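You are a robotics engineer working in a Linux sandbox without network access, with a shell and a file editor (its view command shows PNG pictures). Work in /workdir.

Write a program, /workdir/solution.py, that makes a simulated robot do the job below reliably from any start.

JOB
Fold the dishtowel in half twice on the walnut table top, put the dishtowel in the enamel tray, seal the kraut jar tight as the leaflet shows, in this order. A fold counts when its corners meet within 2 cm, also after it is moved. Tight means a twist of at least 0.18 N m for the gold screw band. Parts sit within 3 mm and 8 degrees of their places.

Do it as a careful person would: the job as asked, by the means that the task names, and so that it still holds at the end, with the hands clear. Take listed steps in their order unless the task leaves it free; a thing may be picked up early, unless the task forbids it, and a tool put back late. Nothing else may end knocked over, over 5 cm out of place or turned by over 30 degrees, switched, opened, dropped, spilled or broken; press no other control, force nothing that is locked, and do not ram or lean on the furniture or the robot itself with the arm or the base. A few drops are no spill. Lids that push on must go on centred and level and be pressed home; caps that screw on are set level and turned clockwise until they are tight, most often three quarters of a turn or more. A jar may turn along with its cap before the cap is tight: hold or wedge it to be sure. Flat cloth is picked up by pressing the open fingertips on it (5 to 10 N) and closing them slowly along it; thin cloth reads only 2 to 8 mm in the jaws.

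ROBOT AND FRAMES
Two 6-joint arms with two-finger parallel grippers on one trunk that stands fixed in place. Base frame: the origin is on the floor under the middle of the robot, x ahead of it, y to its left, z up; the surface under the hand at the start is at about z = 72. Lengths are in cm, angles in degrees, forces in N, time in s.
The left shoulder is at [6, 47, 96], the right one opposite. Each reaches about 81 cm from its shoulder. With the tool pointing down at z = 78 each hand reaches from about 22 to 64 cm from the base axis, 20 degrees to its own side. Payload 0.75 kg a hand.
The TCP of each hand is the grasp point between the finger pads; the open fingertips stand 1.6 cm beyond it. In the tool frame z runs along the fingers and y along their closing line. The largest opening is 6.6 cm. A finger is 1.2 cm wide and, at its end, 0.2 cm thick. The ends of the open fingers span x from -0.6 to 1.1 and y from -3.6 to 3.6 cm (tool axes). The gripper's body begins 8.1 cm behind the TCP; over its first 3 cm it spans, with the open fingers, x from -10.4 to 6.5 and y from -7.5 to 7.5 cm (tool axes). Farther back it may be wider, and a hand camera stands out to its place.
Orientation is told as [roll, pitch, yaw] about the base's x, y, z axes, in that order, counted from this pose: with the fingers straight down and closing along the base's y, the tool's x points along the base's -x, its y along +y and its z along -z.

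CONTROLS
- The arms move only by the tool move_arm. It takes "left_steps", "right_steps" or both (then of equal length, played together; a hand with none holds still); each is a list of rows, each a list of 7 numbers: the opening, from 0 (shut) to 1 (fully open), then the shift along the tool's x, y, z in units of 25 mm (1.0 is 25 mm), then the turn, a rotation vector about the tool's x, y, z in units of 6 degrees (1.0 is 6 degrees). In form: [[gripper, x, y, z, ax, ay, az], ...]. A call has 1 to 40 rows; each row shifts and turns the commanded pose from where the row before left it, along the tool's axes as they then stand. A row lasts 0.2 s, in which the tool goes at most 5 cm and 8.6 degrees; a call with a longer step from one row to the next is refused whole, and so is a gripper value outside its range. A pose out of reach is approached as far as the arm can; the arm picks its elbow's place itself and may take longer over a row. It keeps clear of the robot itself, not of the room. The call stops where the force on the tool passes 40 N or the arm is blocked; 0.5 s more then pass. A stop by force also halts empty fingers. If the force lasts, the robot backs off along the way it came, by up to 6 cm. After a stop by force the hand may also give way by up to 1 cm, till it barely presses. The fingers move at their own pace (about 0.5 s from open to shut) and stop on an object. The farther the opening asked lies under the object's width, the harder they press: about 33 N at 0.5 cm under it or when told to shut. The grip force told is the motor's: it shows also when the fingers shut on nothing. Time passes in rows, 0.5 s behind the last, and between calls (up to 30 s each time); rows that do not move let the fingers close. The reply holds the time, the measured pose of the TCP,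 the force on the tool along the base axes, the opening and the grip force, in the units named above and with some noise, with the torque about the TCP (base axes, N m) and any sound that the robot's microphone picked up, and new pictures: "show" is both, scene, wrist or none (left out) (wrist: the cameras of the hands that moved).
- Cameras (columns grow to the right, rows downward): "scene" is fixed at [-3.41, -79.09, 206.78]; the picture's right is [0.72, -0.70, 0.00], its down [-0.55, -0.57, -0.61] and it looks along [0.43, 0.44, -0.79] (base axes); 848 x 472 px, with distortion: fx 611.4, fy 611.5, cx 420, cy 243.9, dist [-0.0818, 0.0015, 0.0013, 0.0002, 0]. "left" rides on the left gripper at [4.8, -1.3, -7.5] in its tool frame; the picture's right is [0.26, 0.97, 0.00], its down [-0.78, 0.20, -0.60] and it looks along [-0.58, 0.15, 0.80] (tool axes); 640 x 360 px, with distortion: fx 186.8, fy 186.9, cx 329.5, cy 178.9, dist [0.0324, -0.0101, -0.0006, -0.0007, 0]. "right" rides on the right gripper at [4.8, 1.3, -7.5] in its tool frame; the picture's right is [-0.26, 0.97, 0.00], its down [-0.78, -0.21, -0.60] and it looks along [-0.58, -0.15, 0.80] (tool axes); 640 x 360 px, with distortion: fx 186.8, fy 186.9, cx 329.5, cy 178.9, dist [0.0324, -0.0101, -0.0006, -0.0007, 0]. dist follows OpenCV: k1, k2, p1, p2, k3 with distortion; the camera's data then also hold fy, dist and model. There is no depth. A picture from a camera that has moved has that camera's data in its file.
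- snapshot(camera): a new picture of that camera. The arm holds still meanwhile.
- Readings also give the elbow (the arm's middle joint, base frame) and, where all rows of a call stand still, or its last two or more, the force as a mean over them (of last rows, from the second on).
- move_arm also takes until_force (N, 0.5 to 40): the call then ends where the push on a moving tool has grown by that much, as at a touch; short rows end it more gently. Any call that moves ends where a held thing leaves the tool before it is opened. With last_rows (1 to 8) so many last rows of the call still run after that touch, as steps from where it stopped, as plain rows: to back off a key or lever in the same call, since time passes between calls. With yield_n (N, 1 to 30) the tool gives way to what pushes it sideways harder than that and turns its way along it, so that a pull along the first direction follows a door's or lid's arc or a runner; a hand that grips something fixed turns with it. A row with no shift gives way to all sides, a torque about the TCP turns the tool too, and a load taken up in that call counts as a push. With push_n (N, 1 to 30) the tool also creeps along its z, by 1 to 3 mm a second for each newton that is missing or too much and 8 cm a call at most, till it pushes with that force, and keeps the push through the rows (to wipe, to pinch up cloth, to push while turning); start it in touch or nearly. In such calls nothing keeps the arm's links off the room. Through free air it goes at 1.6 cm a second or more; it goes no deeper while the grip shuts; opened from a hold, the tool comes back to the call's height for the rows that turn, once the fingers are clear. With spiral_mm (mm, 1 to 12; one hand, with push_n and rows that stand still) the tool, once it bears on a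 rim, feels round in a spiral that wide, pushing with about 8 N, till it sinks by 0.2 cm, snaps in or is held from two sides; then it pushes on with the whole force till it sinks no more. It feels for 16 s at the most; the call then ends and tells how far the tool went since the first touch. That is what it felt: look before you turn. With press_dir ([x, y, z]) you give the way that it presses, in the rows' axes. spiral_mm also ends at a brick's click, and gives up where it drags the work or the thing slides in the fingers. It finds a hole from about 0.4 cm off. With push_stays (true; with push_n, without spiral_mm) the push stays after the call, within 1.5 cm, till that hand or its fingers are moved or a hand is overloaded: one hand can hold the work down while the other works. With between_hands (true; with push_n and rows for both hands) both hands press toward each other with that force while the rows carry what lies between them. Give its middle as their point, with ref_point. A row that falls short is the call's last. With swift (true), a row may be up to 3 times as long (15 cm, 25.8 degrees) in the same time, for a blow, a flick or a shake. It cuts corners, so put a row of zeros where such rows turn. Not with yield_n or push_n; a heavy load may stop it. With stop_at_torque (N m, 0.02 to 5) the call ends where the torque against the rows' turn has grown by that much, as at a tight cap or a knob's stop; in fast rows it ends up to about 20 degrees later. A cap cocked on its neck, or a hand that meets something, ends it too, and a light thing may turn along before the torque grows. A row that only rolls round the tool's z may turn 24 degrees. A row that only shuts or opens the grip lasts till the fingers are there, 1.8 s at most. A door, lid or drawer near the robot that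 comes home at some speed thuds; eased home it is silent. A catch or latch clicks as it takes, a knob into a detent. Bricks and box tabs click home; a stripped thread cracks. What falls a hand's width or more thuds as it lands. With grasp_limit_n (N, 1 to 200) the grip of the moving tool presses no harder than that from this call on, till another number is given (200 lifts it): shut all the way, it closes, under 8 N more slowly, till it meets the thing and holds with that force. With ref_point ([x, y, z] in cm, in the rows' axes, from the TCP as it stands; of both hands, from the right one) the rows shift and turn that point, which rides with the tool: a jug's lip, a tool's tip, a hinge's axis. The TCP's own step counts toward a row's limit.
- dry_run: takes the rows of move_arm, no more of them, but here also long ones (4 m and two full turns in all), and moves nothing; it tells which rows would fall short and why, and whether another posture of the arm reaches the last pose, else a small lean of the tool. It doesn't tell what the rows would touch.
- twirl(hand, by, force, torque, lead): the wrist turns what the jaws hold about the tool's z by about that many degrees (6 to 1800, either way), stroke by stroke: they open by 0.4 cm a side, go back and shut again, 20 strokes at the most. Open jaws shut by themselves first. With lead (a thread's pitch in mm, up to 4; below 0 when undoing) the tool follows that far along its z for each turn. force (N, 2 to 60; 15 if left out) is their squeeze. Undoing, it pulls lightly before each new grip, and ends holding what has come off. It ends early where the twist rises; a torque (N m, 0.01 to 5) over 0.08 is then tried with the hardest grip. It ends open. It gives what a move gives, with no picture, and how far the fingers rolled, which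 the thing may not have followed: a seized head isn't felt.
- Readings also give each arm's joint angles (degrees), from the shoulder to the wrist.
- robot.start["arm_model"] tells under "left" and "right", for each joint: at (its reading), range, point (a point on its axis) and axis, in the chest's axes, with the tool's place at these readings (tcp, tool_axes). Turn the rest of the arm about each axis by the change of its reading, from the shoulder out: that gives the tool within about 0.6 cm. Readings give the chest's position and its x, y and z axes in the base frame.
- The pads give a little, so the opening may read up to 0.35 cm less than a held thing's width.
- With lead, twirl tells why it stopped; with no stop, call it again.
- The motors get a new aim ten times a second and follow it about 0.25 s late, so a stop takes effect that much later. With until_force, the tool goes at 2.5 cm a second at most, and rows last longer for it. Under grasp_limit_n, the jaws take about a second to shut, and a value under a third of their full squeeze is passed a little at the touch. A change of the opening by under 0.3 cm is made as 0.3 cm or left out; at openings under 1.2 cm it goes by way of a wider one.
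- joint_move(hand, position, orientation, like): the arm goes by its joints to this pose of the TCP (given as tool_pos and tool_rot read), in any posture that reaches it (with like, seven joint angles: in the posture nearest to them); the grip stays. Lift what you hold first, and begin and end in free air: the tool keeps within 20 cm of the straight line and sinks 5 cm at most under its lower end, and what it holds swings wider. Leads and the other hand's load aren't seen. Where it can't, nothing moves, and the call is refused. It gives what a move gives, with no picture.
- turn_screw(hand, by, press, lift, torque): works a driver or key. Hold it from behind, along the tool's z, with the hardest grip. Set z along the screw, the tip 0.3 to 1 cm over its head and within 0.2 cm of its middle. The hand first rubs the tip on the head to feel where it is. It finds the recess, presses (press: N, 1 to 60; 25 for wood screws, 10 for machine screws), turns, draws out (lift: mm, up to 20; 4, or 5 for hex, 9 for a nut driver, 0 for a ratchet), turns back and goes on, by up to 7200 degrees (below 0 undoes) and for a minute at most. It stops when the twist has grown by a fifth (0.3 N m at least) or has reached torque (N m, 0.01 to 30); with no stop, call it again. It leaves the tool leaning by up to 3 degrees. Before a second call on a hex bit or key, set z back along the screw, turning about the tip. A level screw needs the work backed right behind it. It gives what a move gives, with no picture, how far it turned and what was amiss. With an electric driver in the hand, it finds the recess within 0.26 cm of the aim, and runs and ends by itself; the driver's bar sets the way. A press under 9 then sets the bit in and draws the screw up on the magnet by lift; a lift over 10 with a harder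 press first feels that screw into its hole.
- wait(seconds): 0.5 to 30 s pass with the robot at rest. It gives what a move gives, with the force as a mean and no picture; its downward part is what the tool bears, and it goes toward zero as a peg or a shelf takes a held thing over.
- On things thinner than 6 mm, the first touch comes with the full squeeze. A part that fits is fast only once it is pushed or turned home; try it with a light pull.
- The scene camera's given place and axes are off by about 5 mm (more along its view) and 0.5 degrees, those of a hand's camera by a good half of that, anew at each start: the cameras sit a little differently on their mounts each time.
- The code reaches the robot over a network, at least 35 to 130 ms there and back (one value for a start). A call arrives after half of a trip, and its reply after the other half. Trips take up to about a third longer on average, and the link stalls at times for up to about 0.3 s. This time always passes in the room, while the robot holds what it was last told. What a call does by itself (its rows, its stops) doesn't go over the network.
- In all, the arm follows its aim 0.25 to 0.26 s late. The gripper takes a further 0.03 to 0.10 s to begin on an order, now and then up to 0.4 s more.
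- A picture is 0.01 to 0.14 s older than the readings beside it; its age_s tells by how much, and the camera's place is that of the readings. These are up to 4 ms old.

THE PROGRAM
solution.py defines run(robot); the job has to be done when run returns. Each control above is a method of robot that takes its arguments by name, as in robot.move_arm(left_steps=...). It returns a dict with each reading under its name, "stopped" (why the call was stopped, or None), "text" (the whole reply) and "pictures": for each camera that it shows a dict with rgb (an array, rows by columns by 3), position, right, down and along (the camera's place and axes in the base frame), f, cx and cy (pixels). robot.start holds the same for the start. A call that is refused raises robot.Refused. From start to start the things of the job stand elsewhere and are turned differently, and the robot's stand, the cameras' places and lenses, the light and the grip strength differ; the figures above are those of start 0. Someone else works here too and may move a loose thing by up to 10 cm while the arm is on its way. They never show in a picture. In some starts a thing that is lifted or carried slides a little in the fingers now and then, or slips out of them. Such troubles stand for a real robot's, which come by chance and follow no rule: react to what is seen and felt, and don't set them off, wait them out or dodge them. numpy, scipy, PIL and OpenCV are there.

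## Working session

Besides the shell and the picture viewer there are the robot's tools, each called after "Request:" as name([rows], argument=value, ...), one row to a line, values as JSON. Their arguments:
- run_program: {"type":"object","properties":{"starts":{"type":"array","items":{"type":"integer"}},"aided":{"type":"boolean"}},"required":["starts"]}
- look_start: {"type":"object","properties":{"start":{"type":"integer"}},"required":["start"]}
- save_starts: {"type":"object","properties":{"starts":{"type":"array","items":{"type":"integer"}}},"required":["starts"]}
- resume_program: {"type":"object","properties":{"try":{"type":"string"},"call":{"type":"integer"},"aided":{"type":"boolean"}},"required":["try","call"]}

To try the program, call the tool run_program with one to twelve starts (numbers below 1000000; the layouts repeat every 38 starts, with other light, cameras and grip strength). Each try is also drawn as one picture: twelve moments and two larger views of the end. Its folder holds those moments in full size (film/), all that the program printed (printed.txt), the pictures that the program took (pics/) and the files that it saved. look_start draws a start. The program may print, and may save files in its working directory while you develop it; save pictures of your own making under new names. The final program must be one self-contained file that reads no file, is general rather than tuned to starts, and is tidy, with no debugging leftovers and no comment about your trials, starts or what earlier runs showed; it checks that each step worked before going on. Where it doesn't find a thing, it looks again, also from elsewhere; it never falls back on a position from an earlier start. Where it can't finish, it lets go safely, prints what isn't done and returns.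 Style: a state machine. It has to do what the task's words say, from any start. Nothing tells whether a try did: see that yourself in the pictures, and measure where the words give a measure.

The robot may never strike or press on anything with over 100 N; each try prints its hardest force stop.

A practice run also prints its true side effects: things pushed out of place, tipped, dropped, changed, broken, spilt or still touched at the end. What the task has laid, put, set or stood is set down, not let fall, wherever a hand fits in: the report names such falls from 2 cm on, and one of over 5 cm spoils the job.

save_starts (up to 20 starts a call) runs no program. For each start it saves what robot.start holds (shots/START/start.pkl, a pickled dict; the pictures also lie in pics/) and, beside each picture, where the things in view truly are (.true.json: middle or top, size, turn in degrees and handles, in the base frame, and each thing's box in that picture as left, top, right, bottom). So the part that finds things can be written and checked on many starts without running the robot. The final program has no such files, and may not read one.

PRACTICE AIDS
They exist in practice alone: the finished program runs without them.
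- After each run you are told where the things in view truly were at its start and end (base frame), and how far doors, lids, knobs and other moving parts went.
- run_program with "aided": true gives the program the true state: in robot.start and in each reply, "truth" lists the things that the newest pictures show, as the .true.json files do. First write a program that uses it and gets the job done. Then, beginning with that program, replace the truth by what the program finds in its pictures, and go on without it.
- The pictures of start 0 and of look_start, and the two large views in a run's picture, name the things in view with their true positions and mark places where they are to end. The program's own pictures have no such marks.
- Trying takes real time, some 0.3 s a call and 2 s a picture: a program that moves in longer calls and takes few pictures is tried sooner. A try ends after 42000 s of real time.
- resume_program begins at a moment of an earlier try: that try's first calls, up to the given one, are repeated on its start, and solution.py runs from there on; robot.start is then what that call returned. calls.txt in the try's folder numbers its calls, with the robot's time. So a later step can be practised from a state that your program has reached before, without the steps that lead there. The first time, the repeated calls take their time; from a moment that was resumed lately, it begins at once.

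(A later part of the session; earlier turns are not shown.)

```bash
cd /workdir; cat src/a_base.py src/c_rig.py
```

```text
"""Fold a dishtowel twice, lay it in the tray, and seal the kraut jar with its airlock lid.

Lengths are in cm and angles in degrees. A pose is a pair (position, axes as columns).
"""
import functools
import itertools

import cv2
import numpy as np
from scipy import ndimage, optimize, sparse

X, Y, UP = np.eye(3)
TABLE = 72.0
FINGER = 1.6        # from the TCP to the fingertips
JAWS = 6.6          # largest opening
JOINTS = [0, 1, 3, 4, 5, 6]
POINTING_DOWN = np.diag([-1.0, 1.0, -1.0])
FINGER_SECTIONS = np.array([        # corners of a finger's cross sections, from its inner face
    [[-half, 0, z], [half, 0, z], [half, thick, z], [-half, thick, z]]
    for z, half, thick in ((1.6, 0.62, 0.25), (0, 0.9, 0.8), (-2.8, 1.5, 2.2), (-3.8, 2.2, 4.0), (-8, 2.4, 4.3))])


class Trouble(Exception):
    """A step did not work."""


# ---------------------------------------------------------------- geometry

def norm(v):
    return np.linalg.norm(v, axis=-1)


def unit(v):
    v = np.asarray(v, float)
    return v / np.maximum(norm(v), 1e-12)[..., None]


def turn(vector):
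    """Rotation matrix of a rotation vector."""
    return cv2.Rodrigues(np.radians(np.asarray(vector, float)))[0]


def turn_of(matrix):
    """Rotation vector of a rotation matrix."""
    half = (matrix - matrix.T)[[2, 0, 1], [1, 2, 0]] / 2
    cosine = (np.trace(matrix) - 1) / 2
    if cosine < -0.99:
        return np.degrees(cv2.Rodrigues(np.ascontiguousarray(matrix))[0].ravel())
    return unit(half) * np.degrees(np.arctan2(norm(half), cosine))


def angle(a, b):
    return np.degrees(np.arccos(np.clip(np.sum(unit(a) * unit(b), -1), -1, 1)))


def swing(a, b):
    """The smallest rotation that takes direction a to direction b."""
    return turn(unit(np.cross(a, b) + 1e-9 * Y) * angle(a, b))


def bearing(v):
    return np.degrees(np.arctan2(v[1], v[0]))


def toward(heading):
    return turn(UP * heading) @ X


def wrap(degrees, period=360):
    return (degrees + period / 2) % period - period / 2


def at_height(point, z):
    return np.array([point[0], point[1], z], float)


def tool_axes(heading, tilt=0.0, roll=0.0):
    """Fingers down with the camera behind them, then tipped forward along the heading."""
    return turn(UP * heading) @ turn(-Y * tilt) @ turn(X * roll) @ POINTING_DOWN


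def grid(low, high, step, z):
    """Points over a rectangle of the plane at height z, x along the rows and y along the columns."""
    xs, ys = (np.arange(low[k], high[k], step) for k in (0, 1))
    return np.stack(np.meshgrid(xs, ys, [z], indexing="ij"), -1)[:, :, 0]


def box_distance(beyond):
    """Signed distance from a box, given how far points lie beyond its faces."""
    return norm(np.maximum(beyond, 0)) + np.minimum(beyond.max(-1), 0)


def raised(pose, height):
    return pose[0] + UP * height, pose[1]


def cross_matrix(v):
    return np.cross(np.eye(3), v[..., None, :])


# ---------------------------------------------------------------- arms

class Arm:
    """Kinematics of one arm, with its calibration and an estimate of its joints' friction.

    A joint moves only once its command leads it by more than its friction holds. The lead
    needed is the middle of that dead band plus or minus its half width; both are tracked.
    """

    STIFFNESS = np.array([300.0, 300, 300, 60, 60, 60])     # N cm per degree
    HALF_BAND = np.array([0.16, 0.0, 0.45, 0.18, 0.25, 0.16])
    FINE_GAIN = np.array([4.0, 22, 6, 2, 2.5, 1.5])         # lead per degree still to go

    def __init__(self, name, reading):
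        self.name = name
        model = reading["arm_model"][name]
        chest = np.round(reading["chest position"], 1)
        self.home = np.array(model["at"])[JOINTS]
        self.limits = np.array(model["range"])[JOINTS]
        self.pivots = np.array(model["point"])[JOINTS] + chest
        self.hinges = unit(np.array(model["axis"])[JOINTS])
        self.tool = np.array(model["tcp"]) + chest, turn(turn_of(np.array(model["tool_axes"]).T))
        self.shoulder = self.pivots[1]
        self.hand = np.sign(self.hinges[0, 2])          # the arms are mirror images
        self.wrist_length = norm(self.tool[0] - self.pivots[4])
        self.span = norm(self.pivots[2] - self.shoulder) + norm(self.pivots[4] - self.pivots[2])
        self.offsets, self.sag, self.white = np.zeros(6), np.zeros(6), np.ones(3)
        self.band = np.zeros((6, 2))
        self.band_doubt = np.tile(np.diag([0.5, 0.04]) ** 2, (6, 1, 1))
        self.read(reading)
        self.opening = self.width
        self.forget_command()
        camera = reading["pictures"][name]
        position, axes = self.command
        self.mount = (axes.T @ (camera["position"] - position), axes.T @ camera_axes(camera))

    def forward(self, q):
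        """Tool pose and Jacobian (per degree) for joint angles q."""
        axes, shift, hinges, pivots = np.eye(3), np.zeros(3), [], []
        for hinge, pivot, change in zip(self.hinges, self.pivots, q - self.home):
            hinges.append(axes @ hinge)
            pivots.append(axes @ pivot + shift)
            step = turn(hinge * change)
            shift = shift + axes @ (pivot - step @ pivot)
            axes = axes @ step
        position, hinges = axes @ self.tool[0] + shift, np.array(hinges)
        levers = np.radians(np.cross(hinges, position - np.array(pivots)))
        return position, axes @ self.tool[1], np.vstack([levers.T, hinges.T])

    def inverse(self, position, axes, q):
        for _ in range(60):
            p, r, jacobian = self.forward(q)
            error = np.r_[position - p, turn_of(axes @ r.T)]
            if np.abs(error).max() < 1e-3:
                break
            step = np.linalg.solve(jacobian.T @ jacobian + 1e-5 * np.eye(6), jacobian.T @ error)
            q = q + step * min(1, 15 / np.abs(step).max())
        return q

    def levers(self, q):
        """Lever of the hand's weight about each joint."""
        _, axes, jacobian = self.forward(q)
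        return -np.degrees(jacobian[2]) + np.cross(jacobian[3:].T, 11 * axes[:, 2])[:, 2]

    def true_pose(self, q):
        return self.forward(q + self.offsets + self.sag * self.levers(q))[:2]

    def joints_for(self, position, axes, near=None):
        """Joint readings at which the tool truly has this pose."""
        if near is None:
            near = np.array([0.0, 15, 90, 0, 70, 0])
            near[0] = self.hand * bearing(position - self.wrist_length * axes[:, 2] - self.shoulder)
            upright = swing(axes[:, 2], -UP) @ axes
            near[5] = wrap(near[0] - self.hand * bearing(-upright[:, 0]))
        q = self.inverse(position, axes, near + self.offsets) - self.offsets
        return q - self.sag * self.levers(q)

    def stretch(self, position, axes):
        """How much the arm lacks of being straight."""
        return self.span - norm(position - self.wrist_length * axes[:, 2] - self.shoulder)

    def reaches(self, position, axes, spare=2.5):
        if self.stretch(position, axes) < spare:
            return False
        q = self.joints_for(position, axes)
        return bool(np.all((q > self.limits[:, 0] + 4) & (q < self.limits[:, 1] - 4)) and abs(q[3]) < 110 and q[4] > 18
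                    and norm(self.true_pose(q)[0] - position) < 0.1)

    @property
    def pose(self):
        return self.true_pose(self.q)

    def camera_pose(self, q):
        position, axes = self.true_pose(q)
        return position + axes @ self.mount[0], axes @ self.mount[1]

    def read(self, reading):
        """Take the joint angles, refined by the tool's pose, whose position has finer digits."""
        roll, pitch, yaw = reading[self.name + "_tool_rot"]
        q = np.array(reading[self.name + "_joint angles"])[JOINTS]
        position, axes, jacobian = self.forward(q)
        error = np.r_[reading[self.name + "_tool_pos"] - position, turn_of(tool_axes(yaw, -pitch, roll) @ axes.T)]
        weighted = jacobian.T * [25, 25, 25, 1, 1, 1]
        self.q = q + np.linalg.solve(weighted @ jacobian + np.eye(6), weighted @ error)
        self.width = reading[self.name + "_gripper_width"]
        self.force = np.array(reading.get(self.name + "_mean force", reading[self.name + "_wrist_force"]))
        self.torque = np.array(reading[self.name + "_wrist_torque"])

    def forget_command(self):
        """The robot has made the measured pose its commanded one."""
        self.aim = self.q.copy()
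        self.command = self.forward(self.aim)[:2]
        self.goal, self.push = self.pose, np.zeros(3)
        self.band[:, 0] = 0
        self.band_doubt[:, 0, :] = self.band_doubt[:, :, 0] = 0
        self.band_doubt[:, 0, 0] = 0.3 ** 2

    def dead_band(self, q):
        load = max(self.levers(q)[1], 10)
        middle = self.band[:, 0] + [0, 0.4 - 0.026 * load, 0.05, 0, -0.05, 0]
        half = self.band[:, 1] + self.HALF_BAND + [0, 0.026 * load, 0, 0, 0, 0]
        return middle, np.maximum(half, 0.03)

    def learn_friction(self, before):
        """Kalman update of the dead bands after a move through free air."""
        middle, half = self.dead_band(self.q)
        travel = min(norm(self.q - before), 40)
        self.band_doubt += np.diag([0.04 + 0.008 * travel, 0.001 * travel]) ** 2
        for j in np.flatnonzero(np.abs(self.stroke) > 0.25):
            row = np.array([1, np.sign(self.stroke[j])])
            surprise = self.farthest[j] - self.q[j] - row[1] * half[j] - middle[j]
            gain = self.band_doubt[j] @ row / (row @ self.band_doubt[j] @ row + 0.08 ** 2)
            self.band[j] += gain * surprise
            self.band_doubt[j] -= np.outer(gain, row @ self.band_doubt[j])
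        self.band[:, 0] += 0.5 * (np.abs(self.stroke) <= 0.25) * np.clip(self.wanted - self.q, -0.15, 0.15)

    def error(self):
        """How far the fingers are from their goal."""
        (p0, r0), (p1, r1) = self.pose, self.goal
        return norm(p1 - p0) + 2 * np.radians(norm(turn_of(r0.T @ r1)))

    def split_turn(self, pose):
        """The turn from the goal to a pose, as a swing and a spin that the wrist's range allows."""
        whole, spin = self.goal[1].T @ pose[1], 0.0
        if norm(turn_of(whole)) > (45 if abs(self.q[5]) < 125 else 8):
            spin = self.hand * (self.joints_for(*pose)[5] - self.joints_for(*self.goal)[5])
        return turn_of(whole @ turn(-UP * spin)), spin

    def turn_to(self, pose):
        rest, spin = self.split_turn(pose)
        return norm(rest + UP * spin)

    def path(self, pose, count):
        """Poses on the straight way from the goal to a pose, which becomes the goal."""
        (p0, r0), (p1, r1) = self.goal, pose
        rest, spin = self.split_turn(pose)
        self.goal = np.array(p1, float), r1
        return [(p0 + (p1 - p0) * t, r0 @ turn(rest * t) @ turn(UP * spin * t))
                for t in np.arange(1, count + 1) / count]

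    def row_toward(self, aim, opening):
        """The longest allowed row toward these joint angles."""
        self.aim = aim
        position, axes, _ = self.forward(aim)
        shift = self.command[1].T @ (position - self.command[0])
        spin = turn_of(self.command[1].T @ axes)
        share = 1 / max(1, norm(shift) / 4.9, norm(spin) / 8.5)
        self.arrived = share == 1
        self.command = self.command[0] + self.command[1] @ shift * share, self.command[1] @ turn(spin * share)
        return [float(np.clip(opening / JAWS, 0, 1)), *(shift * share / 2.5).tolist(), *(spin * share / 6).tolist()]

    def rows(self, poses, openings, pushes):
        """Rows that lead each joint by its friction, and by what makes the tool push as asked."""
        rows, q = [], self.q
        self.wanted, self.stroke = self.q, np.zeros(6)
        for pose, opening, push in zip(poses, openings, pushes):
            q = self.joints_for(*pose, q)
            step = q - self.wanted
            self.stroke = np.where(step * self.stroke < -1e-4, 0, self.stroke) + step
            self.wanted = q
            middle, half = self.dead_band(q)
            lead = middle + half * np.tanh(self.FINE_GAIN * self.stroke / half)
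            lead += np.degrees(self.forward(q)[2][:3].T @ push) / self.STIFFNESS
            rows.append(self.row_toward(q + lead, opening))
        while not self.arrived:
            rows.append(self.row_toward(self.aim, self.opening))
        self.farthest = self.aim
        return rows

    def stirring_rows(self, point, shift, radius, phase):
        """Rows that shift a point of the tool and swing it out and back in a level spiral.

        The motion comes mostly from the wrist, so that the big joints keep pressing down.
        """
        position, _, jacobian = self.forward(self.q)
        ease = np.array([0.3, 0, 0.1, 1, 1, 0])
        motion = jacobian[:3] + np.radians(np.cross(jacobian[3:].T, point - position)).T
        joints = ease[:, None] * np.linalg.pinv(motion * ease)
        centre = self.aim + joints @ shift
        offsets = [radius * np.sin(np.pi * step / 18) ** 0.6 * toward(phase + 55 * step) for step in range(1, 18)]
        return [self.row_toward(centre + joints @ offset, self.opening) for offset in offsets + [np.zeros(3)]]

    def rolling_rows(self, degrees, pace):
        """Rows that turn the last joint alone, clockwise as seen from behind the hand."""
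        count, spin = int(np.ceil(abs(degrees) / pace)), turn(UP * degrees)
        self.command, self.goal = (self.command[0], self.command[1] @ spin), (self.goal[0], self.goal[1] @ spin)
        self.aim = self.inverse(*self.command, self.aim + np.eye(6)[5] * self.hand * degrees)
        return [[float(self.opening / JAWS), 0, 0, 0, 0, 0, float(degrees / count / 6)]] * count

    def resting_row(self):
        """A row that takes the lead off the joints, which would else creep on."""
        return self.row_toward(self.wanted + self.dead_band(self.wanted)[0], self.opening)


# ---------------------------------------------------------------- moving

class Rig:
    """The robot, moved in true poses."""

    def __init__(self, robot):
        self.robot = robot
        self.left, self.right = self.arms = [Arm(name, robot.start) for name in ("left", "right")]
        self.stopped = None

    def call(self, control, **arguments):
        reply = getattr(self.robot, control)(**arguments)
        if "left_tool_pos" in reply:
            for arm in self.arms:
                arm.read(reply)
        return reply

    def look(self, arm):
        return View(self.call("snapshot", camera=arm.name)["pictures"][arm.name], arm)

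    def move(self, plans, speed=14.0, free=True, still=0, may_stop=False, **options):
        """Lead each arm in plans through its list of poses, all in step. Returns the reply.

        A pose may carry two more items: the opening to arrive with, and the force to push with.
        With free set the hands are taken to touch nothing, so that their lag tells of friction.
        """
        tracks = {arm: ([], [], []) for arm in plans}
        for stage in zip(*plans.values()):
            stage = [(way[:2], arm.opening if len(way) < 3 or way[2] is None else way[2], way[3] if len(way) > 3 else 0 * UP)
                     for arm, way in zip(plans, stage)]
            count = int(np.ceil(max(max(norm(pose[0] - arm.goal[0]) / (0.2 * speed), norm(push - arm.push) / 4,
                                        arm.turn_to(pose) / min(6.5, 0.5 * speed + 1), 1)
                                    for arm, (pose, _, push) in zip(plans, stage))))
            for arm, (pose, opening, push) in zip(plans, stage):
                poses, openings, pushes = tracks[arm]
                poses.extend(arm.path(pose, count))
                openings.extend(np.linspace(arm.opening, opening, count + 1)[1:])
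                pushes.extend(np.linspace(arm.push, push, count + 1)[1:])
                arm.opening, arm.push = opening, push
        before = {arm: arm.q for arm in plans}
        rows = {arm: arm.rows(*track) for arm, track in tracks.items()}
        total = max(map(len, rows.values())) + still
        for arm, listed in rows.items():
            listed.extend([[listed[-1][0]] + [0] * 6] * (total - len(listed)))
            if free and still:
                listed.append(arm.resting_row())
        total += bool(free and still)
        show = options.pop("show", None)
        for part in np.array_split(np.arange(total), -(-total // 40)):
            if show and part[-1] == total - 1:
                options["show"] = show
            reply = self.play({arm: [listed[i] for i in part] for arm, listed in rows.items()}, **options)
            if self.stopped:
                break
        if free and not self.stopped:
            for arm in plans:
                arm.learn_friction(before[arm])
        if self.stopped and not may_stop:
            raise Trouble("a move was cut short: " + self.stopped)
        return reply

    def move_and_look(self, plans, **options):
        pictures = self.move(plans, still=1, show="wrist", **options)["pictures"]
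        return [View(pictures[arm.name], arm) for arm in plans]

    def play(self, rows, **options):
        """Play ready-made rows for some arms."""
        reply = self.call("move_arm", **{arm.name + "_steps": listed for arm, listed in rows.items()}, **options)
        self.stopped = reply["stopped"] or next((key for key in reply if "out of reach" in key), None)
        if self.stopped:
            for arm in rows:
                arm.forget_command()
        return reply

    def grip(self, arms, *openings, **options):
        """Take the fingers through these openings while the hands stay as they are."""
        for arm in arms:
            arm.opening = openings[-1]
        return self.play({arm: [[float(opening / JAWS)] + [0] * 6 for opening in openings] for arm in arms}, **options)

    def roll(self, arm, degrees, pace=20, **options):
        return self.play({arm: arm.rolling_rows(degrees, pace)}, **options)

    def settle(self, arms, within=0.05, tries=6):
        """Correct the hands until they are at their goals. Returns the largest error left."""
        for attempt in range(tries + 1):
            errors = [arm.error() for arm in arms]
            off = [arm for arm, error in zip(arms, errors) if error > within]
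            if not off or attempt == tries:
                return max(errors)
            self.move({arm: [arm.goal] for arm in off}, still=1)


CALIBRATION_POSES = [       # of the left hand: x, y, z, heading, tilt, roll
    (33, 16, 98, -25, 15, 0), (38, 15, 91, -40, 15, 10), (46, 16, 89, -50, 5, -10), (48, 20, 90, -10, 5, -14),
    (42, 22, 95, 0, 25, 0), (32, 24, 91, 15, 10, 14), (29, 34, 97, 5, 28, 0), (32, 42, 90, -15, 5, -14),
    (38, 48, 96, -30, 25, 8), (48, 46, 90, -65, 8, 14), (52, 38, 92, -40, 15, -8), (46, 36, 102, -5, 25, 0),
    (44, 32, 90, 35, 5, 0), (38, 28, 100, -20, 5, 0),
]


def survey(rig):
    """Take both hand cameras round the table and return their views."""
    views = []
    for x, y, z, heading, tilt, roll in CALIBRATION_POSES:
        views += rig.move_and_look({arm: [(np.array([x, side * y, z]), tool_axes(side * heading, tilt, side * roll), JAWS)]
                                    for arm, side in ((rig.left, 1), (rig.right, -1))})
    return views
```

```bash
cd /workdir; cat dev/cl2.py dev/cl4.py dev/cl6.py dev/harness.py
```

```text
def corners(): return np.array(TAP.T['dishtowel']['own_corners'])
def hull4(): return np.array(TAP.T['dishtowel']['corners'])
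def cl(tag,rig): log(tag,' '.join(f"{a.name[0]}{a.pose[0].round(1).tolist()} w{a.width}" for a in rig.arms),'|',corners().tolist(),TAP.T['dishtowel']['top_z'])
def spread():
    C=corners(); return np.round([norm(C[i]-C[j]) for i,j in((0,3),(1,2),(0,1),(3,2),(0,2),(1,3))],1)
def flat(v): return np.asarray(v,float)*[1,1,0]
def tip_pose(tip,axes): return tip+UP*max(0.6*axes[2,0],-1.1*axes[2,0])-FINGER*axes[:,2],axes
def body_clear(pose):
    pts=np.array([[6.5,1.5,-6],[6.5,-1.5,-6],[6.5,1.5,-9],[6.5,-1.5,-9]]+[[x,y,z] for x in(-2.6,2.6) for y in(-7.5,7.5) for z in(-8.1,-11)]+[[3,0,-20],[-3,0,-20]])@pose[1].T+pose[0]
    return np.all((pts[:,0]>18.5)|(pts[:,2]>85))
def can(a,pose): return body_clear(pose) and a.reaches(*pose)
def eased(a,tip,axes):
    for lean in sorted(range(-24,46,3),key=abs):
        pose=tip_pose(tip,turn(np.cross(unit(flat(tip-a.shoulder)),UP)*lean)@axes)
        if a.reaches(*pose,3.5): return pose
    log('NO REACH',a.name,tip,a.joints_for(*tip_pose(tip,axes)).round()); return tip_pose(tip,axes)
def tilt_for(a,pts,hd,least=0):
    for t in range(least,44,3):
        if all(a.reaches(*tip_pose(p,tool_axes(hd,t))) for p in pts): return tool_axes(hd,t)
    raise Trouble(f'no reach {a.name} {pts[0]} {hd}')
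def up(p,z): return at_height(p,TABLE+z)
def home(rig,arms,show=None):
    rig.move({a:[raised(a.goal,max(0,84-a.goal[0][2])),(np.array([34,22*np.sign(a.shoulder[1]),93.]),tool_axes(-40*np.sign(a.shoulder[1]),10),JAWS)] for a in arms},speed=18,**({'show':show} if show else {}))
def approach(rig,jobs,w,z=3.):
    side=lambda a:Y*np.sign(a.shoulder[1])*max(0,min(12,np.sign(a.shoulder[1])*(a.goal[0]-jobs[a][0])[1]-6))
    rig.move({a:[(*eased(a,up(p+side(a),min(max(a.goal[0][2]-74,z+3),12)),A),w),eased(a,up(p,z+3),A),tip_pose(up(p,z),A)] for a,(p,A) in jobs.items()},speed=16,still=1)
    rig.settle(list(jobs),.2,2)
def shut(rig,arms,w0,n=4):
    rig.grip(arms,*np.linspace(w0,0,n+1)[1:],0)
    if rig.stopped: rig.grip(arms,0,0)
def pinch(rig,jobs,w0=6.,F=13,base=.2,tries=2):
    way=lambda a,lift=0.,push=0.:(*tip_pose(up(jobs[a][0],base+lift),jobs[a][1]),None,-UP*push)
    approach(rig,jobs,w0); todo=list(jobs)
    for k in range(tries):
        rig.move({a:[way(a),way(a,0,F+5*k)] for a in todo},speed=5,free=False,still=1,may_stop=True); shut(rig,todo,w0)
        rig.move({a:[way(a),way(a,1.2)] for a in todo},speed=6,free=False,still=1,may_stop=True)
        todo=[a for a in jobs if a.width<.1]
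        if not todo: return
        log('missed',[a.name for a in todo]); rig.grip(todo,w0)
    raise Trouble('missed')
def clamp(rig,jobs,w0=6.,z=.75):
    approach(rig,jobs,w0,4.5)
    rig.move({a:[tip_pose(up(p,z),A)] for a,(p,A) in jobs.items()},speed=5,still=1); rig.settle(list(jobs),.15,2)
    rig.move({a:[a.goal] for a in jobs},show='both'); shut(rig,list(jobs),w0,3)
def plough(rig,a,p,d,A,inset=4.5,t=.3,F=9,gap=1.,n=7):
    w0=min(6.5,inset+gap)
    def way(w,z=0.,push=0.):
        th=np.degrees(np.arcsin(min(t/max(w,1e-3),np.sin(np.radians(22)))))
        mid=up(p,z)+d*(inset-w/2*np.cos(np.radians(th)))+UP*w/2*np.sin(np.radians(th))
        return (*tip_pose(mid,turn(np.cross(d,UP)*th)@A),w,-UP*push)
    approach(rig,{a:(p+d*(inset-w0/2),A)},w0); rig.move({a:[way(w0),way(w0,0,F)]},speed=4,free=False,still=1)
    ws=list(np.linspace(w0,0,n+1)[1:])
    for k in range(3):
        rig.move({a:[way(w,0,F) for w in ws]},speed=4,free=False,still=3,may_stop=True)
        if not rig.stopped: break
        ws=[w for w in ws if w<a.width] or [0]
    rig.move({a:[way(0),way(0,1)]},speed=6,free=False,may_stop=True)
def tip(a): return a.goal[0]+FINGER*a.goal[1][:,2]-UP*max(0.6*a.goal[1][2,0],-1.1*a.goal[1][2,0])
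def release(rig,arms,w=3.,h=8,show='both'):
    rig.grip(arms,w/2,w)
    rig.move({a:[raised(a.goal,1.5),raised(a.goal,4),(*eased(a,tip(a)+UP*h,a.goal[1]),JAWS)] for a in arms},speed=10,**({'show':show} if show else {}))
def hang_and_lay(rig,fins,flap,end,yaw=0,roll=15,taut=.4,last=.8,lead=7):
    """fins: arm -> height of the fin above the tips; flap: length from the fold line; end: where the line is laid"""
    L,R=rig.arms; P={a:flat(tip(a)) for a in fins}; A={a:a.goal[1] for a in fins}; mid=(P[L]+P[R])/2; fin=np.mean(list(fins.values())); h=flap+1-fin
    o={a:P[a]-mid+unit(P[a]-mid)*taut+UP*(fin-fins[a]) for a in fins}; dphi=wrap(90+yaw-bearing(P[L]-P[R])); d=-toward(yaw)
    at=lambda a,p,t,r=0:eased(a,p+turn(UP*dphi*t)@o[a],turn(np.cross(UP,d)*r)@turn(UP*dphi*t)@A[a])
    path=[up(end+d*x,z) for x,z in[(-h-lead,h+1.2),(-h-1,h-1.8),(-h+3,h-4.5),(-2,3),(0,last+max(0,max(fins.values())-fin))]]; top=up(mid,h+2)
    rig.move({a:[at(a,up(mid,z),0) for z in(4,h/2,h-1)] for a in fins},speed=9,free=False)
    n=2+int(abs(dphi)/15)
    rig.move({a:[at(a,top+(path[0]+UP*.8-top)*t*t,min(1,1.2*t),roll*t) for t in np.arange(1,n+1)/n] for a in fins},speed=10,still=3,show='both',free=False); cl('high',rig)
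    rig.move({a:[at(a,p,1,roll*r) for p,r in zip(path,(1,1,.8,.4,.3))] for a in fins},speed=8,show='scene',free=False); cl('laid',rig)
def first_fold(rig,kind,E,ex):
    L,R=rig.arms; C=corners(); c=flat(C.mean(0)); v=unit(flat(C[0]-C[1]+C[3]-C[2])); u=np.cross(v,UP)
    if kind=='A':
        jobs={a:(c+v*s*15.1,tilt_for(a,[up(c+v*s*15.1,0)],bearing(u)-90*s)) for a,s in((L,1),(R,-1))}; flap=14.9
    else:
        shift=np.array([min(0,max(E+13,41)-c[0]),np.clip(-4-c[1],-3,3),0])
        if shift[0]<-2:
            jobs={a:(p:=c+v*s*13-u*10.5,tilt_for(a,[up(p,0),up(p+shift,0)],-90*s,6)) for a,s in((L,1),(R,-1))}; approach(rig,jobs,1.5,2)
            rig.move({a:[tip_pose(up(p,.2),A),(*tip_pose(up(p,.2),A),None,-UP*4),(*tip_pose(up(p+shift,.2),A),None,-UP*4),tip_pose(up(p+shift,4),A)] for a,(p,A) in jobs.items()},speed=6,free=False,may_stop=True,show='scene'); cl('dragged',rig); home(rig,rig.arms)
            C=corners(); c=flat(C.mean(0)); v=unit(flat(C[0]-C[1]+C[3]-C[2]))
        u=unit(flat(C[2]+C[3]-C[0]-C[1])); far,near=(L,R) if c[1]>0 else (R,L)
        jobs={far:(c+u*9.5,tilt_for(far,[up(c+u*9.5,0)],bearing(u))),near:(c-u*9.5,tilt_for(near,[up(c-u*9.5,0)],bearing(u),15))}; flap=20.1
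    log('jobs',[(a.name,p,angle(A[:,2],-UP).round()) for a,(p,A) in jobs.items()])
    pinch(rig,jobs); hang_and_lay(rig,{a:3 for a in jobs},flap,np.array([ex,np.clip(-3,c[1]-(2 if kind=='A' else 5),c[1]+(3 if kind=='A' else 5)),0]),lead=7 if kind=='A' else 5)
    release(rig,rig.arms); cl('end1',rig); log(spread())
def strip():
    """open corners left/right (mean of the layers), crease ends left/right"""
    C=corners(); C=C[np.argsort(-C[:,1])]; H=hull4(); H=H[np.argsort(H[:,0])[:2]]; H=H[np.argsort(-H[:,1])]
    return flat(C[:2].mean(0)),flat(C[2:].mean(0)),flat(H[0]),flat(H[1])
def spans(kind):
    C=corners(); pr=((0,1),(3,2)) if kind=='A' else ((0,3),(1,2)); l,r,a,b=strip(); log('spans',[norm(C[i]-C[j]).round(1) for i,j in pr],norm(a-b).round(1),spread()[:4],hull4().tolist())
def second_fold(rig,kind,how,D,ex):
    L,R=rig.arms; W,half=(14.9,20.1) if kind=='A' else (20.1,14.9); l,r,_,_=strip(); v=unit(l-r); u=np.cross(v,UP); hd=bearing(u); edge=(l+r)/2; crease=edge-u*(W-.9); spans(kind)
    far,near=(L,R) if edge[1]>0 else (R,L); side=lambda a:np.sign(a.shoulder[1]); fins={}
    def pull(a,D,z):
        p=tip(a); rig.move({a:[eased(a,up(p-u*D*t,1.2+(z-1.2)*min(1,1.5*t)),a.goal[1]) for t in(.33,.66,1)]},speed=5,free=False,show='both'); cl('pulled',rig); spans(kind)
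    def drop(a):
        rig.move({a:[(at_height(a.goal[0],TABLE+FINGER+2),a.goal[1])]},speed=5,free=False); release(rig,[a],4,7); cl('dropped',rig); spans(kind)
    home(rig,[near] if how=='c' else [far])
    if how=='a':
        p=crease+u*1.0; pinch(rig,{near:(p,tilt_for(near,[up(p,0)],hd,28 if kind=='A' else 21))},4.5,11,.4); pull(near,D,2.6); fins[near]=2.2
    if how=='c':
        plough(rig,far,edge,-u,tilt_for(far,[up(edge,0)],hd-90*side(far),18)); pull(far,-2,4.5); drop(far); home(rig,[far])
    if how in 'bc':
        p=crease+u*1.2; pinch(rig,{near:(p,tilt_for(near,[up(p,0)],hd-90*side(near),6))},4.5,4,.3); pull(near,D if how=='b' else 1,5); drop(near)
    l,r,a,b=strip(); edge=(l+r)/2; mid=(a+b)/2; u=unit(edge-mid); hd=bearing(u); fins[far]=max(half-norm(l-r)/2,1.5); jobs={}
    if how=='a': p=flat(tip(near)); u=unit(edge-p); hd=bearing(u)
    else:
        p=(crease-u*(D if how=='b' else 1)); p=mid+u*((p-mid)@u+2); jobs[near]=p,tilt_for(near,[up(p,0)],hd,30 if kind=='A' else 21); fins[near]=max(half-norm(a-b)/2,1.5)
    q=p+u*(11.2 if kind=='A' else 15.5); jobs[far]=q,tilt_for(far,[up(q,0)],hd); log('clamp',p,q,fins.values())
    clamp(rig,jobs); cl('clamped',rig); spans(kind)
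    hang_and_lay(rig,fins,half,np.array([ex,-2.,0]),taut=.3,last=1.2,lead=6)
    release(rig,rig.arms,3.5); cl('end2',rig); log(spread(),hull4().tolist())
def closeups(rig,h,a):
    c=corners().mean(0); out=bearing(c-hull4().mean(0))
    for dist,steep,hd in((15,10,out+180),(14,55,out+180),(14,55,out+120),(14,55,out+240)):
        try: h.look_at(a,c,dist,steep,hd)
        except Trouble as e: log(e)
def transfer(rig,h,how):
    R=rig.right; H=hull4(); c=flat(corners().mean(0)); k=norm(flat(H)-c).argmax(); tray=h.scene.boxes['tray']; t=flat(tray.middle); ax=tray.axes[:,0]
    o=flat(H[k]); nb=flat(H[(k+1)%4]),flat(H[(k-1)%4]); short,long=sorted(nb,key=lambda p:norm(p-o))
    if how=='mid':
        m=(o+short)/2; d=unit(o-long); p=m-d*1.8; hd=bearing(d)+90; hd+=180*(abs(wrap(hd-60))>90); A=tilt_for(R,[up(p,0)],hd,3)
        pinch(rig,{R:(p,A)},6.4,6,.3); cl('taken',rig); hh=18.; dphi=wrap(bearing(-ax)-bearing(d)); B=turn(UP*dphi)@A; end=t-ax*8
        path=[up(end+ax*x,z) for x,z in[(hh+5,hh+3.5),(hh,hh),(hh-4,hh-3.5),(2,4),(0,2)]]
        rig.move({R:[eased(R,up(p-d*x,z),A) for x,z in((1,6),(6,14),(10,hh+4))]},speed=8,free=False,show='both',still=2); cl('up',rig); p=tip(R)
        rig.move({R:[eased(R,p+(path[0]-p)*s,turn(UP*dphi*s)@A) for s in(.25,.5,.75,1)]},speed=10,free=False,still=3,show='both'); cl('over',rig)
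        rig.move({R:[eased(R,q,B) for q in path]},speed=8,free=False,show='both')
    else:
        d=unit(o-c); p=o-d*2.5; hd=bearing(d)+90; s=np.sign(np.cross(d,o-long)[2]); sense=min((1,-1),key=lambda g:abs(wrap(bearing(turn(UP*-s*37)@ax*g)+90)))
        e=turn(UP*-s*37)@ax*sense; end=t+e*10; dphi=wrap(bearing(e)-bearing(d))%360 if abs(wrap(bearing(e)-bearing(d)))>100 else wrap(bearing(e)-bearing(d))
        hd=min((hd,hd+180),key=lambda x:abs(wrap(x+dphi/2-30))); A=tilt_for(R,[up(p,0)],hd); pinch(rig,{R:(p,A)},6.,6,.3); cl('taken',rig)
        pre=end-e*30; way=[(p+(pre-p)*s,min(s*1.3,1),4) for s in(.25,.5,.75,1)]+[(end-e*x,1,z) for x,z in((24,5.5),(12,6),(3,4),(0,2))]; log('drag',d,e,dphi,pre,end)
        rig.move({R:[eased(R,up(q,z),turn(UP*dphi*s)@A) for q,s,z in way[:4]]},speed=8,free=False,show='both'); cl('pre',rig)
        rig.move({R:[eased(R,up(q,z),turn(UP*dphi*s)@A) for q,s,z in way[4:]]},speed=8,free=False,show='both')
    release(rig,[R],4,12); cl('end3',rig); log(spread(),hull4().tolist())
def fold2g(rig,how,off,ex,ey):
    L,R=rig.arms; l,r,a,b=strip(); v=unit(l-r); u=np.cross(v,UP); hd=bearing(u); edge=(l+r)/2; crease=edge-u*14.3
    p=crease+u*2.3+v*off[0]; q=crease+u*13.1+v*off[1]; jobs={L:(p,tilt_for(L,[up(p,0)],hd,29+int(angle(tilt_for(R,[up(q,.4)],hd)[:,2],-UP)))),R:(q,tilt_for(R,[up(q,.4)],hd))}; log('far tilt',angle(jobs[R][1][:,2],-UP).round(),q)
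    way=lambda a,z,push=0.:(*tip_pose(up(jobs[a][0],z),jobs[a][1]),None,-UP*push)
    approach(rig,jobs,6.3); C0=corners()
    def drawn(tag): log(tag,L.width,R.width,'in',((C0-corners())@v*[1,-1,-1,1]).round(1).tolist(),'u',((corners()-C0)@u).round(1).tolist())
    rig.move({a:[way(a,.4),way(a,.4,13)] for a in jobs},speed=5,free=False,still=1,may_stop=True); shut(rig,list(jobs),6.3); drawn('shut')
    rig.move({a:[way(a,.4),way(a,3.4)] for a in jobs},speed=6,free=False,still=1,may_stop=True); drawn('lifted'); fins={L:3.1,R:3.1}
    for k in range(3):
        if .31<R.width<.5 and (k or how=='G0'): break
        rig.move({L:[way(L,1.8)],R:[way(R,1.3)]},speed=5,free=False); rig.grip([R],3,5.5 if k==0 else 4.5,show='wrist')
        rig.move({R:[way(R,.4),way(R,.4,2)]},speed=4,free=False); shut(rig,[R],5.2 if k==0 else 4.5,3); fins[R]=4.
        rig.move({L:[way(L,3.8)],R:[way(R,3)]},speed=5,free=False,still=1); drawn('again')
    cl('clamped',rig)
    hang_and_lay(rig,fins,20.1+off[0],np.array([ex,ey,0]),taut=.25,last=1.2,lead=2.5)
    release(rig,rig.arms,3); cl('end2',rig); TAP.e=X; rel('folded'); log(hull4().tolist())
def peek(rig,a,hds=(90,120),floor=0.):
    c=flat(corners().mean(0)); e,n=frame2()
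    for hd in hds:
        hd+=bearing(e); A=tool_axes(hd,28); pose=eased(a,up(c+toward(hd)*2.5,2.8+floor),A)
        rig.move({a:[(*raised(pose,1.5 if hd==hds[0] else 0),JAWS)]},speed=14,still=1,show='wrist')
def slide(rig,a,p,vec,floor,F,w):
    e,n=frame2(); A=eased(a,up(p+vec*(vec@unit(flat(p-a.shoulder))>0),floor),tool_axes(bearing(e)+(0 if w else 90)))[1]
    if w and abs(A[2,1])>.02: A=tilt_for(a,[up(p,floor),up(p+vec,floor)],bearing(e))
    at=lambda q,z,f=0:(*tip_pose(up(q,floor+z),A),w,-UP*f)
    rig.move({a:[(*eased(a,up(p,floor+5),A),w),at(p,2.2)]},speed=14,still=1); rig.settle([a],.15,1); C0=corners()
    rig.move({a:[at(p,.5),at(p,.5,F)]},speed=4,free=False,still=1,may_stop=True); p0=a.pose[0]; f0=a.force[2]
    rig.move({a:[at(p+vec,.5,F)]},speed=3,free=False,still=1,may_stop=True); p1=a.pose[0]; f1=a.force[2]; C1=corners()
    rig.move({a:[at(p+vec,.5),at(p+vec,1.4),at(p+vec,4)]},speed=5,free=False,may_stop=True); C2=corners()
    f=lambda d:f"({d@e:+.1f},{d@n:+.1f})"
    log('slide',f"want{f(vec)} went{f(p1-p0)} z{(p0-at(p,0)[0])[2]:.1f},{(p1-at(p,0)[0])[2]:.1f} F{f0:.0f},{f1:.0f} c3down{f(C1[3]-C0[3])} moved",' '.join(f"c{i}{f(C2[i]-C0[i])}" for i in(3,0,1,2)))
def align(rig,a,floor,how,F,rounds=5):
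    e,n=frame2()
    for k in range(rounds):
        C=corners()*[1,1,0]; m=(C[1]+C[2])/2; pair=C[0]-C[3]; w=6. if how=='two' else 0
        if norm(C[1]-C[2])>4 or norm(pair)>5: return
        if how=='under' and k==0 and pair@e>1.2: v=m+.5*e-C[0]; p=C[0]-e*min(pair@e/2-.1,.9)-n*3
        else:
            v=m-unit(pair)*min(norm(pair)/2,.7)-C[3]
            if norm(v)<.4: return
            p=C[3]-e*(1.6 if v@e>-.4 else 11)-n*(5.2 if w else 6.5 if (k==0 and floor==0) or v@n<-.4 else 2.5)
        slide(rig,a,p,v,floor,F,w); rel('now'); peek(rig,a,(105,),floor*6)
def carry2(rig,h,how):
    R=rig.right; e,n=frame2(); H=hull4()*[1,1,0]; c=flat(corners().mean(0)); tray=h.scene.boxes['tray']; TAP.tray=tray.middle; t=flat(tray.middle); ax=tray.axes[:,0]*np.sign(tray.axes[0,0])
    back=H[np.argsort(H@e)[:2]]; o=back[np.argmin(back@n)]; m=back.mean(0); d=e; log('hull',hull4().tolist(),TAP.T['dishtowel']['top_z'])
    if how=='mid': scoop(rig,R,m,e,bearing(e)+90); L=17.5; rho=30
    if how=='deep': scoop(rig,R,m,e,bearing(e)+90,42,2.4); L=17; rho=42
    if how=='C': d=unit(c-o); scoop(rig,R,o,d,bearing(d)+90,35,2.2); L=21.5; rho=35
    log('width',R.width); rel('taken'); dphi=wrap(bearing(ax)-bearing(e)); T=turn(UP*dphi); p=flat(tip(R)); A=R.goal[1]; d2=T@d
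    end=t-d2*(L/2-1); V=T@swing(A[:,2],-UP)@A
    rig.move({R:[eased(R,up(p+d*x,z),turn(turn_of(T.T@V@A.T)*s)@A) for x,z,s in((.5,5,.2),(4,12,.6),(9,L+4.5,1))]},speed=8,free=False,show='both',still=1); cl('up',rig); p=tip(R)
    path=[up(end+d2*x,z) for x,z in[(L+3,L+4.5),(L+2,L+.5),(L-2.5,L-3),(2,4),(0,2.)]]
    rig.move({R:[eased(R,p+(path[0]-p)*s,turn(UP*dphi*s)@T.T@V) for s in(.25,.5,.75,1)]},speed=10,free=False,still=4,show='scene'); cl('over',rig)
    rig.move({R:[eased(R,q,turn(np.cross(d2,UP)*r)@V) for q,r in zip(path,(0,5,15,25,28))]},speed=8,free=False); TAP.e=ax; rel('down')
    release(rig,[R],3.5,9); cl('end3',rig); rel('tray'); log('in tray',((hull4()-t)@tray.axes)[:,:2].round(1).tolist())
def rel(tag):
    e,n=TAP.e,TAP.n; C=corners(); m=(C[0]+C[3])/2
    log(tag,'REL',' '.join(f"c{i}({(C[i]-m)@e:+.1f},{(C[i]-m)@n:+.1f})" for i in(0,3,2,1)),'max',spread().max(),'z',(C[[0,3,2,1],2]-72).round(1).tolist(),'top',TAP.T['dishtowel']['top_z'],'m',m[:2].round(1).tolist(),'open',TAP.T['dishtowel']['lies_open'])
def tray_frame(h):
    t=h.scene.boxes['tray']; ax=t.axes[:,0]*np.sign(t.axes[0,0]); return flat(t.middle),ax,np.cross(UP,ax)
def fold_a(rig,r,xe,yo,T):
    L,R=rig.arms; C=corners(); c=flat(C.mean(0)); v=unit(flat(C[0]-C[1]+C[3]-C[2])); u=np.cross(v,UP)
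    jobs={L:(c+v*r,tilt_for(L,[up(c+v*r,0)],bearing(u)-90)),R:(c-v*r,tool_axes(bearing(u)-90,T))}
    if not R.reaches(*tip_pose(up(c-v*r,0),jobs[R][1])): jobs[R]=c-v*r,tilt_for(R,[up(c-v*r,0)],bearing(u)-90)
    pinch(rig,jobs); hang_and_lay(rig,{a:3 for a in jobs},14.9,np.array([xe,yo,0]),lead=5,taut=.25)
def wiper(rig,prof,slack,speed,extra):
    L,R=rig.arms; TAP.e,TAP.n=Y,X; tl,tr=flat(tip(L)),flat(tip(R)); A0=R.goal[1]; C0=corners()
    rig.grip([L],1.5,3); rig.move({L:[raised(L.goal,1.5),raised(L.goal,4),(*eased(L,tip(L)+UP*9,L.goal[1]),JAWS),(np.array([33,28,95.]),tool_axes(-45,10))]},speed=14); log('strip',spread(),hull4().tolist())
    O=(tl+tr)/2-X*2.2; rad=norm(tr-O); a0=bearing(tr-O); T0=turn(UP*90)@A0; goal=np.zeros(3)
    def at(t,el,sl,z0=1.):
        az=a0*(1-2*t); p=O+goal*t+(rad-sl)*(toward(az)*np.cos(np.radians(el))+UP*np.sin(np.radians(el)))
        return eased(R,up(p,p[2]+z0),turn(UP*(180*t-90))@T0)
    def way(ts,prof): return [at(t,np.interp(t,*prof),slack*np.interp(t,(0,.1,.8,1),(0,1,1,0))) for t in ts]
    rig.move({R:way(np.linspace(0,.5,9)[1:],prof)},speed=speed,free=False,show='scene' if speed<20 else None); rel('half')
    goal=flat((corners()-C0)[[0,3]].mean(0))
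    rig.move({R:way(np.linspace(.5,1,9)[1:],prof)},speed=speed,free=False,still=1,show='scene'); rel('wiped'); log('bottom moved',goal,flat((corners()-C0)[[0,3]].mean(0)),'tip err',R.pose[0]-R.goal[0])
    for x in extra:
        if x=='low': rig.move({R:[at(t,3,.3) for t in(.94,.88,.82,.88,.94)]+[at(1,0,0)]},speed=10,free=False,still=1)
        if x=='mid': rig.move({R:[at(.97,20,.5),at(.88,25,.5),at(.8,20,.5),at(.87,8,.3),at(.94,3,0),at(1,0,0)]},speed=10,free=False,still=1)
        if x=='flap': rig.move({R:[at(1,18,.3),at(1,0,0),at(1,18,.3),at(1,0,0)]},speed=25,free=False,still=1)
        if x=='out': rig.move({R:[at(1.07,8,0),at(1.1,2,0),at(1.05,0,0),at(1,0,0)]},speed=10,free=False,still=1)
        rel(x)
    release(rig,[R],3,8,show=None); rel('released'); log(hull4().tolist())
def top_view(rig,h,a,c,dist=22):
    try: h.look_at(a,up(c,0),dist,10,bearing(c-a.shoulder))
    except Trouble as e: log(e)
def scoop2(rig,jobs,d,rho,depth,w0=5.):
    T=turn(np.cross(d,UP)*rho); c=T@d
    way=lambda a,x,w,z=0:(*tip_pose(up(jobs[a][0]+d*x,.25+z)+c*w/2,T@jobs[a][1]),w)
    side=lambda a:Y*np.sign(a.shoulder[1])*4*(len(jobs)>1)
    rig.move({a:[(*eased(a,up(p+side(a),8),turn(np.cross(d,UP)*rho*.6)@A),w0),way(a,-1.5,w0,1.5)] for a,(p,A) in jobs.items()},speed=16,still=1); rig.settle(list(jobs),.2,2)
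    rig.move({a:[way(a,-1.5,w0,-.15),way(a,depth,w0,-.15)] for a in jobs},speed=4,free=False,still=1,show='wrist',may_stop=True); rel('scooped')
    rig.move({a:[way(a,depth,w) for w in np.linspace(w0,0,6)[1:]] for a in jobs},speed=2,free=False,still=3,may_stop=True)
    if rig.stopped: rig.grip(list(jobs),0,0)
    log('widths',[a.width for a in jobs])
    rig.move({a:[eased(a,up(p+d*(depth+.5),3),A)] for a,(p,A) in jobs.items()},speed=8,free=False,may_stop=True)
def packet():
    """corner C of the packet, from the bottom pair"""
    C=corners(); return flat(C[0]+C[3])/2-TAP.n*14.7-TAP.e*20.1
def rehang(rig,xe,yo,rho,depth):
    L,R=rig.arms; o=packet(); jobs={}; rig.move({R:[raised(R.goal,3),(up(o-Y*4,12),tool_axes(90,20))],L:[(np.array([35,30,92.]),tool_axes(-50,5)),(up(o+Y*24,14),tool_axes(-90,5))]},speed=18)
    for a,s,y in((L,1,18.7),(R,-1,1.5)):
        p=o+Y*y; jobs[a]=p,tool_axes(-90*s,14 if s>0 else 22)
    scoop2(rig,jobs,X,min(rho,27),depth)
    hang_and_lay(rig,{a:depth for a in jobs},14.9,np.array([xe-2+depth,yo,0]),lead=4,taut=.15); rel('relaid')
    release(rig,rig.arms,3,8,show=None); rel('released'); log(hull4().tolist())
def stage(rig,target,spin):
    R=rig.right; c=packet()+TAP.e*10+TAP.n*7.3; p=c-Y*2; hd=bearing(p-R.shoulder); A=tool_axes(hd); q=target+turn(UP*spin)@(p-c)
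    at=lambda x,s,z=0.,f=0.:(*eased(R,up(x,.55+z),turn(UP*spin*s)@A),6.,-UP*f)
    rig.move({R:[at(p,0,5),at(p,0,1.5)]},speed=14,still=1)
    rig.move({R:[at(p,0),at(p,0,0,5)]+[at(p+(q-p)*t,s,0,5) for t,s in((.3,.05),(.6,.4),(1,1))]+[at(q,1),at(q,1,1.5),at(q,1,6)]},speed=8,free=False,may_stop=True,show='scene')
    TAP.e,TAP.n=turn(UP*spin)@TAP.e,turn(UP*spin)@TAP.n; rel('staged'); log('stage err',packet()+TAP.e*10+TAP.n*7.3-target,hull4().tolist())
def transfer6(rig,h,how,par,rho,depth):
    R=rig.right; t,ax,ay=tray_frame(h)
    if how=='hang': ax,ay=-ax,-ay
    spin=wrap(bearing(ay)-bearing(TAP.n))
    def grip_axes(p,d): 
        hd=min((bearing(d)+90,bearing(d)-90),key=lambda x:abs(wrap(x-bearing(p-R.shoulder)))); return tilt_for(R,[up(p,0)],hd)
    if how=='C':
        g=unit(ay*14.9-ax*20.1); stage(rig,t+g*33,spin); p=packet(); scoop2(rig,{R:(p,grip_axes(p,g))},g,rho,depth+.7); A=R.goal[1]; end=t-g*10.5
        way=[(p+g*3,par),(p,par),(end+g*6,par),(end+g*2,3.5),(end,1.5)]
        rig.move({R:[eased(R,up(q,z),A) for q,z in way[:2]]+[eased(R,up(t+g*8,par),A)]},speed=8,free=False,show='scene')
        rig.move({R:[eased(R,up(q,z),turn(np.cross(g,UP)*r)@A) for (q,z),r in zip(way[2:],(10,15,20))]},speed=8,free=False)
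    if how=='drag':
        stage(rig,t+ay*25,spin); g=ay; p=packet()+TAP.e*10; scoop2(rig,{R:(p,grip_axes(p,g))},g,rho,depth); A=R.goal[1]; end=t-g*(7.5-depth+.5)
        rig.move({R:[eased(R,up(q,z),A) for q,z in((p+g*3,par),(t+g*5,par))]},speed=8,free=False,show='scene')
        rig.move({R:[eased(R,up(q,z),turn(np.cross(g,UP)*r)@A) for q,z,r in((end+g*5,min(par,6),10),(end+g*2,3,15),(end,1.3,15))]},speed=8,free=False)
    if how=='hang':
        g=TAP.n; p=packet()+TAP.e*par; scoop2(rig,{R:(p,grip_axes(p,g))},g,rho,depth); A=R.goal[1]; hh=np.hypot(14.9-depth,abs(par-10))+1; B=turn(UP*spin)@A
        end=t-ay*(7.5-depth+.5)-ax*(par-10); path=[up(end+ay*x,z) for x,z in((hh+1.5,hh+3.5),(hh+.5,hh-1),(hh-3.5,hh-4.5),(2,3),(0,1.3))]; top=up(p+g*8,hh+4)
        rig.move({R:[eased(R,up(p+g*4,8),A),eased(R,top,A)]+[eased(R,top+(path[0]-top)*s,turn(UP*spin*s)@A) for s in(.25,.5,.75,1)]},speed=12,free=False,still=3,show='scene')
        rig.move({R:[eased(R,q,turn(np.cross(ay,UP)*r)@B) for q,r in zip(path,(10,15,15,15,15))]},speed=8,free=False); TAP.e,TAP.n=-ax,ay
    rel('down'); release(rig,[R],3,9,show=None); rel('tray'); log('in tray',((hull4()-t)@np.array([ax,ay]).T).round(1).tolist()); top_view(rig,h,R,t,24)


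# ================================================================ DEV HARNESS
import os, pickle, time, traceback
np.set_printoptions(precision=2, suppress=True, linewidth=200)
START = int(os.getcwd().split("start")[-1].split("_")[0]) if "start" in os.getcwd() else -1
LOGF = open('log.txt', 'w') if START >= 0 else None
NAMES=dict(weight='stoneware pickle weight',gasket='orange jar gasket',lid='white airlock lid',band='gold screw band',bung='black rubber bung',chamber='clear airlock chamber',bell='green airlock bell',cap='red airlock cap',jar='kraut jar',board='airlock parts board',tray='enamel tray',towel='dishtowel',leaflet='kraut jar leaflet',table='walnut table top')
class Tap:
    def __init__(s, r): s.r = r; s.start = r.start; s.Refused = r.Refused; s.log = [('start', {}, r.start, None)]; s.last = r.start; s.T = {}; s.rig = None; s.up(r.start); s.kept = []
    def up(s, r):
        for t in r.get('truth') or []: s.T[t['name']] = t
    def __getattr__(s, n):
        def f(**k):
            r = getattr(s.r, n)(**k); s.up(r)
            s.log.append((n, k, r, [(a.aim.copy(), a.goal, a.band.copy()) for a in s.rig.arms] if s.rig else None))
            if 'time_s' in r: s.last = r
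            if r.get('stopped'): log('   STOP', r['stopped'][:150])
            for key in r:
                if 'out of reach' in key: log('   SHORT', key[:10], str(r[key])[:200])
                if any(w in key for w in ('sound', 'heard', 'click', 'microphone')): log('   SOUND', key, r[key])
            return r
        return f
TAP = None
def log(*a):
    if LOGF: print(f"[{len(TAP.log)-1} t{TAP.last['time_s']:.0f}]" if TAP else '', *a, file=LOGF, flush=True)
def describe(b):
    t = TAP.T.get(NAMES.get(b.name))
    return f"{b.name} {b.middle.round(1)} lean {b.lean:.0f} m{b.merit:.2f}" + (f" err {b.middle - t['centre']} T{t['tilt']}" if t else '')
def true_offset(n):
    t, j = TAP.T.get(NAMES[n]), TAP.T.get('kraut jar')
    return t and j and f"{np.subtract(t['centre'], j['centre'])[:2]} z{t['foot_top_z'][0] - 72:.1f} T{t['tilt']}"
def keep(sealer, views, base):
    h = sealer.handler
    TAP.kept.append((len(TAP.log) - 1, sealer.part, base.name, [(v.arm.name, v.eye.copy()) for v in views], {n: (b.foot, b.axis) for n, b in h.scene.bodies.items()}, h.load and (h.held().foot, h.held().axis)))
def cached_calibration(rig, force=False):
    f = f'/workdir/dev/cal/{START}.v2'
    if os.path.exists(f) and not force:
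        cal, features, tray = pickle.load(open(f, 'rb')); views = []
        for a, c in zip(rig.arms, cal): a.offsets, a.sag, a.mount, a.white = c
    else:
        views = survey(rig); features = calibrate(rig.arms, views)
        for a in rig.arms: balance_white(a, views)
        s = Scene(); s.add_tray(views); tray = s.boxes['tray']; tray = tray.middle, tray.half * 2, tray.axes
        pickle.dump(([(a.offsets, a.sag, a.mount, a.white) for a in rig.arms], features, tray), open(f, 'wb'))
    pickle.dump([(a.offsets, a.sag, a.mount) for a in rig.arms], open('cal.pkl', 'wb'))
    for a in rig.arms: a.goal = a.pose
    scene = Scene(); scene.boxes |= find_leaflet(features); scene.boxes['tray'] = Box(*tray)
    return scene, views
def run(robot):
    global TAP
    TAP = Tap(robot)
    try: experiment(TAP)
    except Exception: log(traceback.format_exc()); print(traceback.format_exc()[-300:])
    finally: pickle.dump(TAP.log, open('log.pkl', 'wb')); pickle.dump(TAP.kept, open('kept.pkl', 'wb'))
def new_rig(tap):
    tap.rig = Rig(tap); return tap.rig
```

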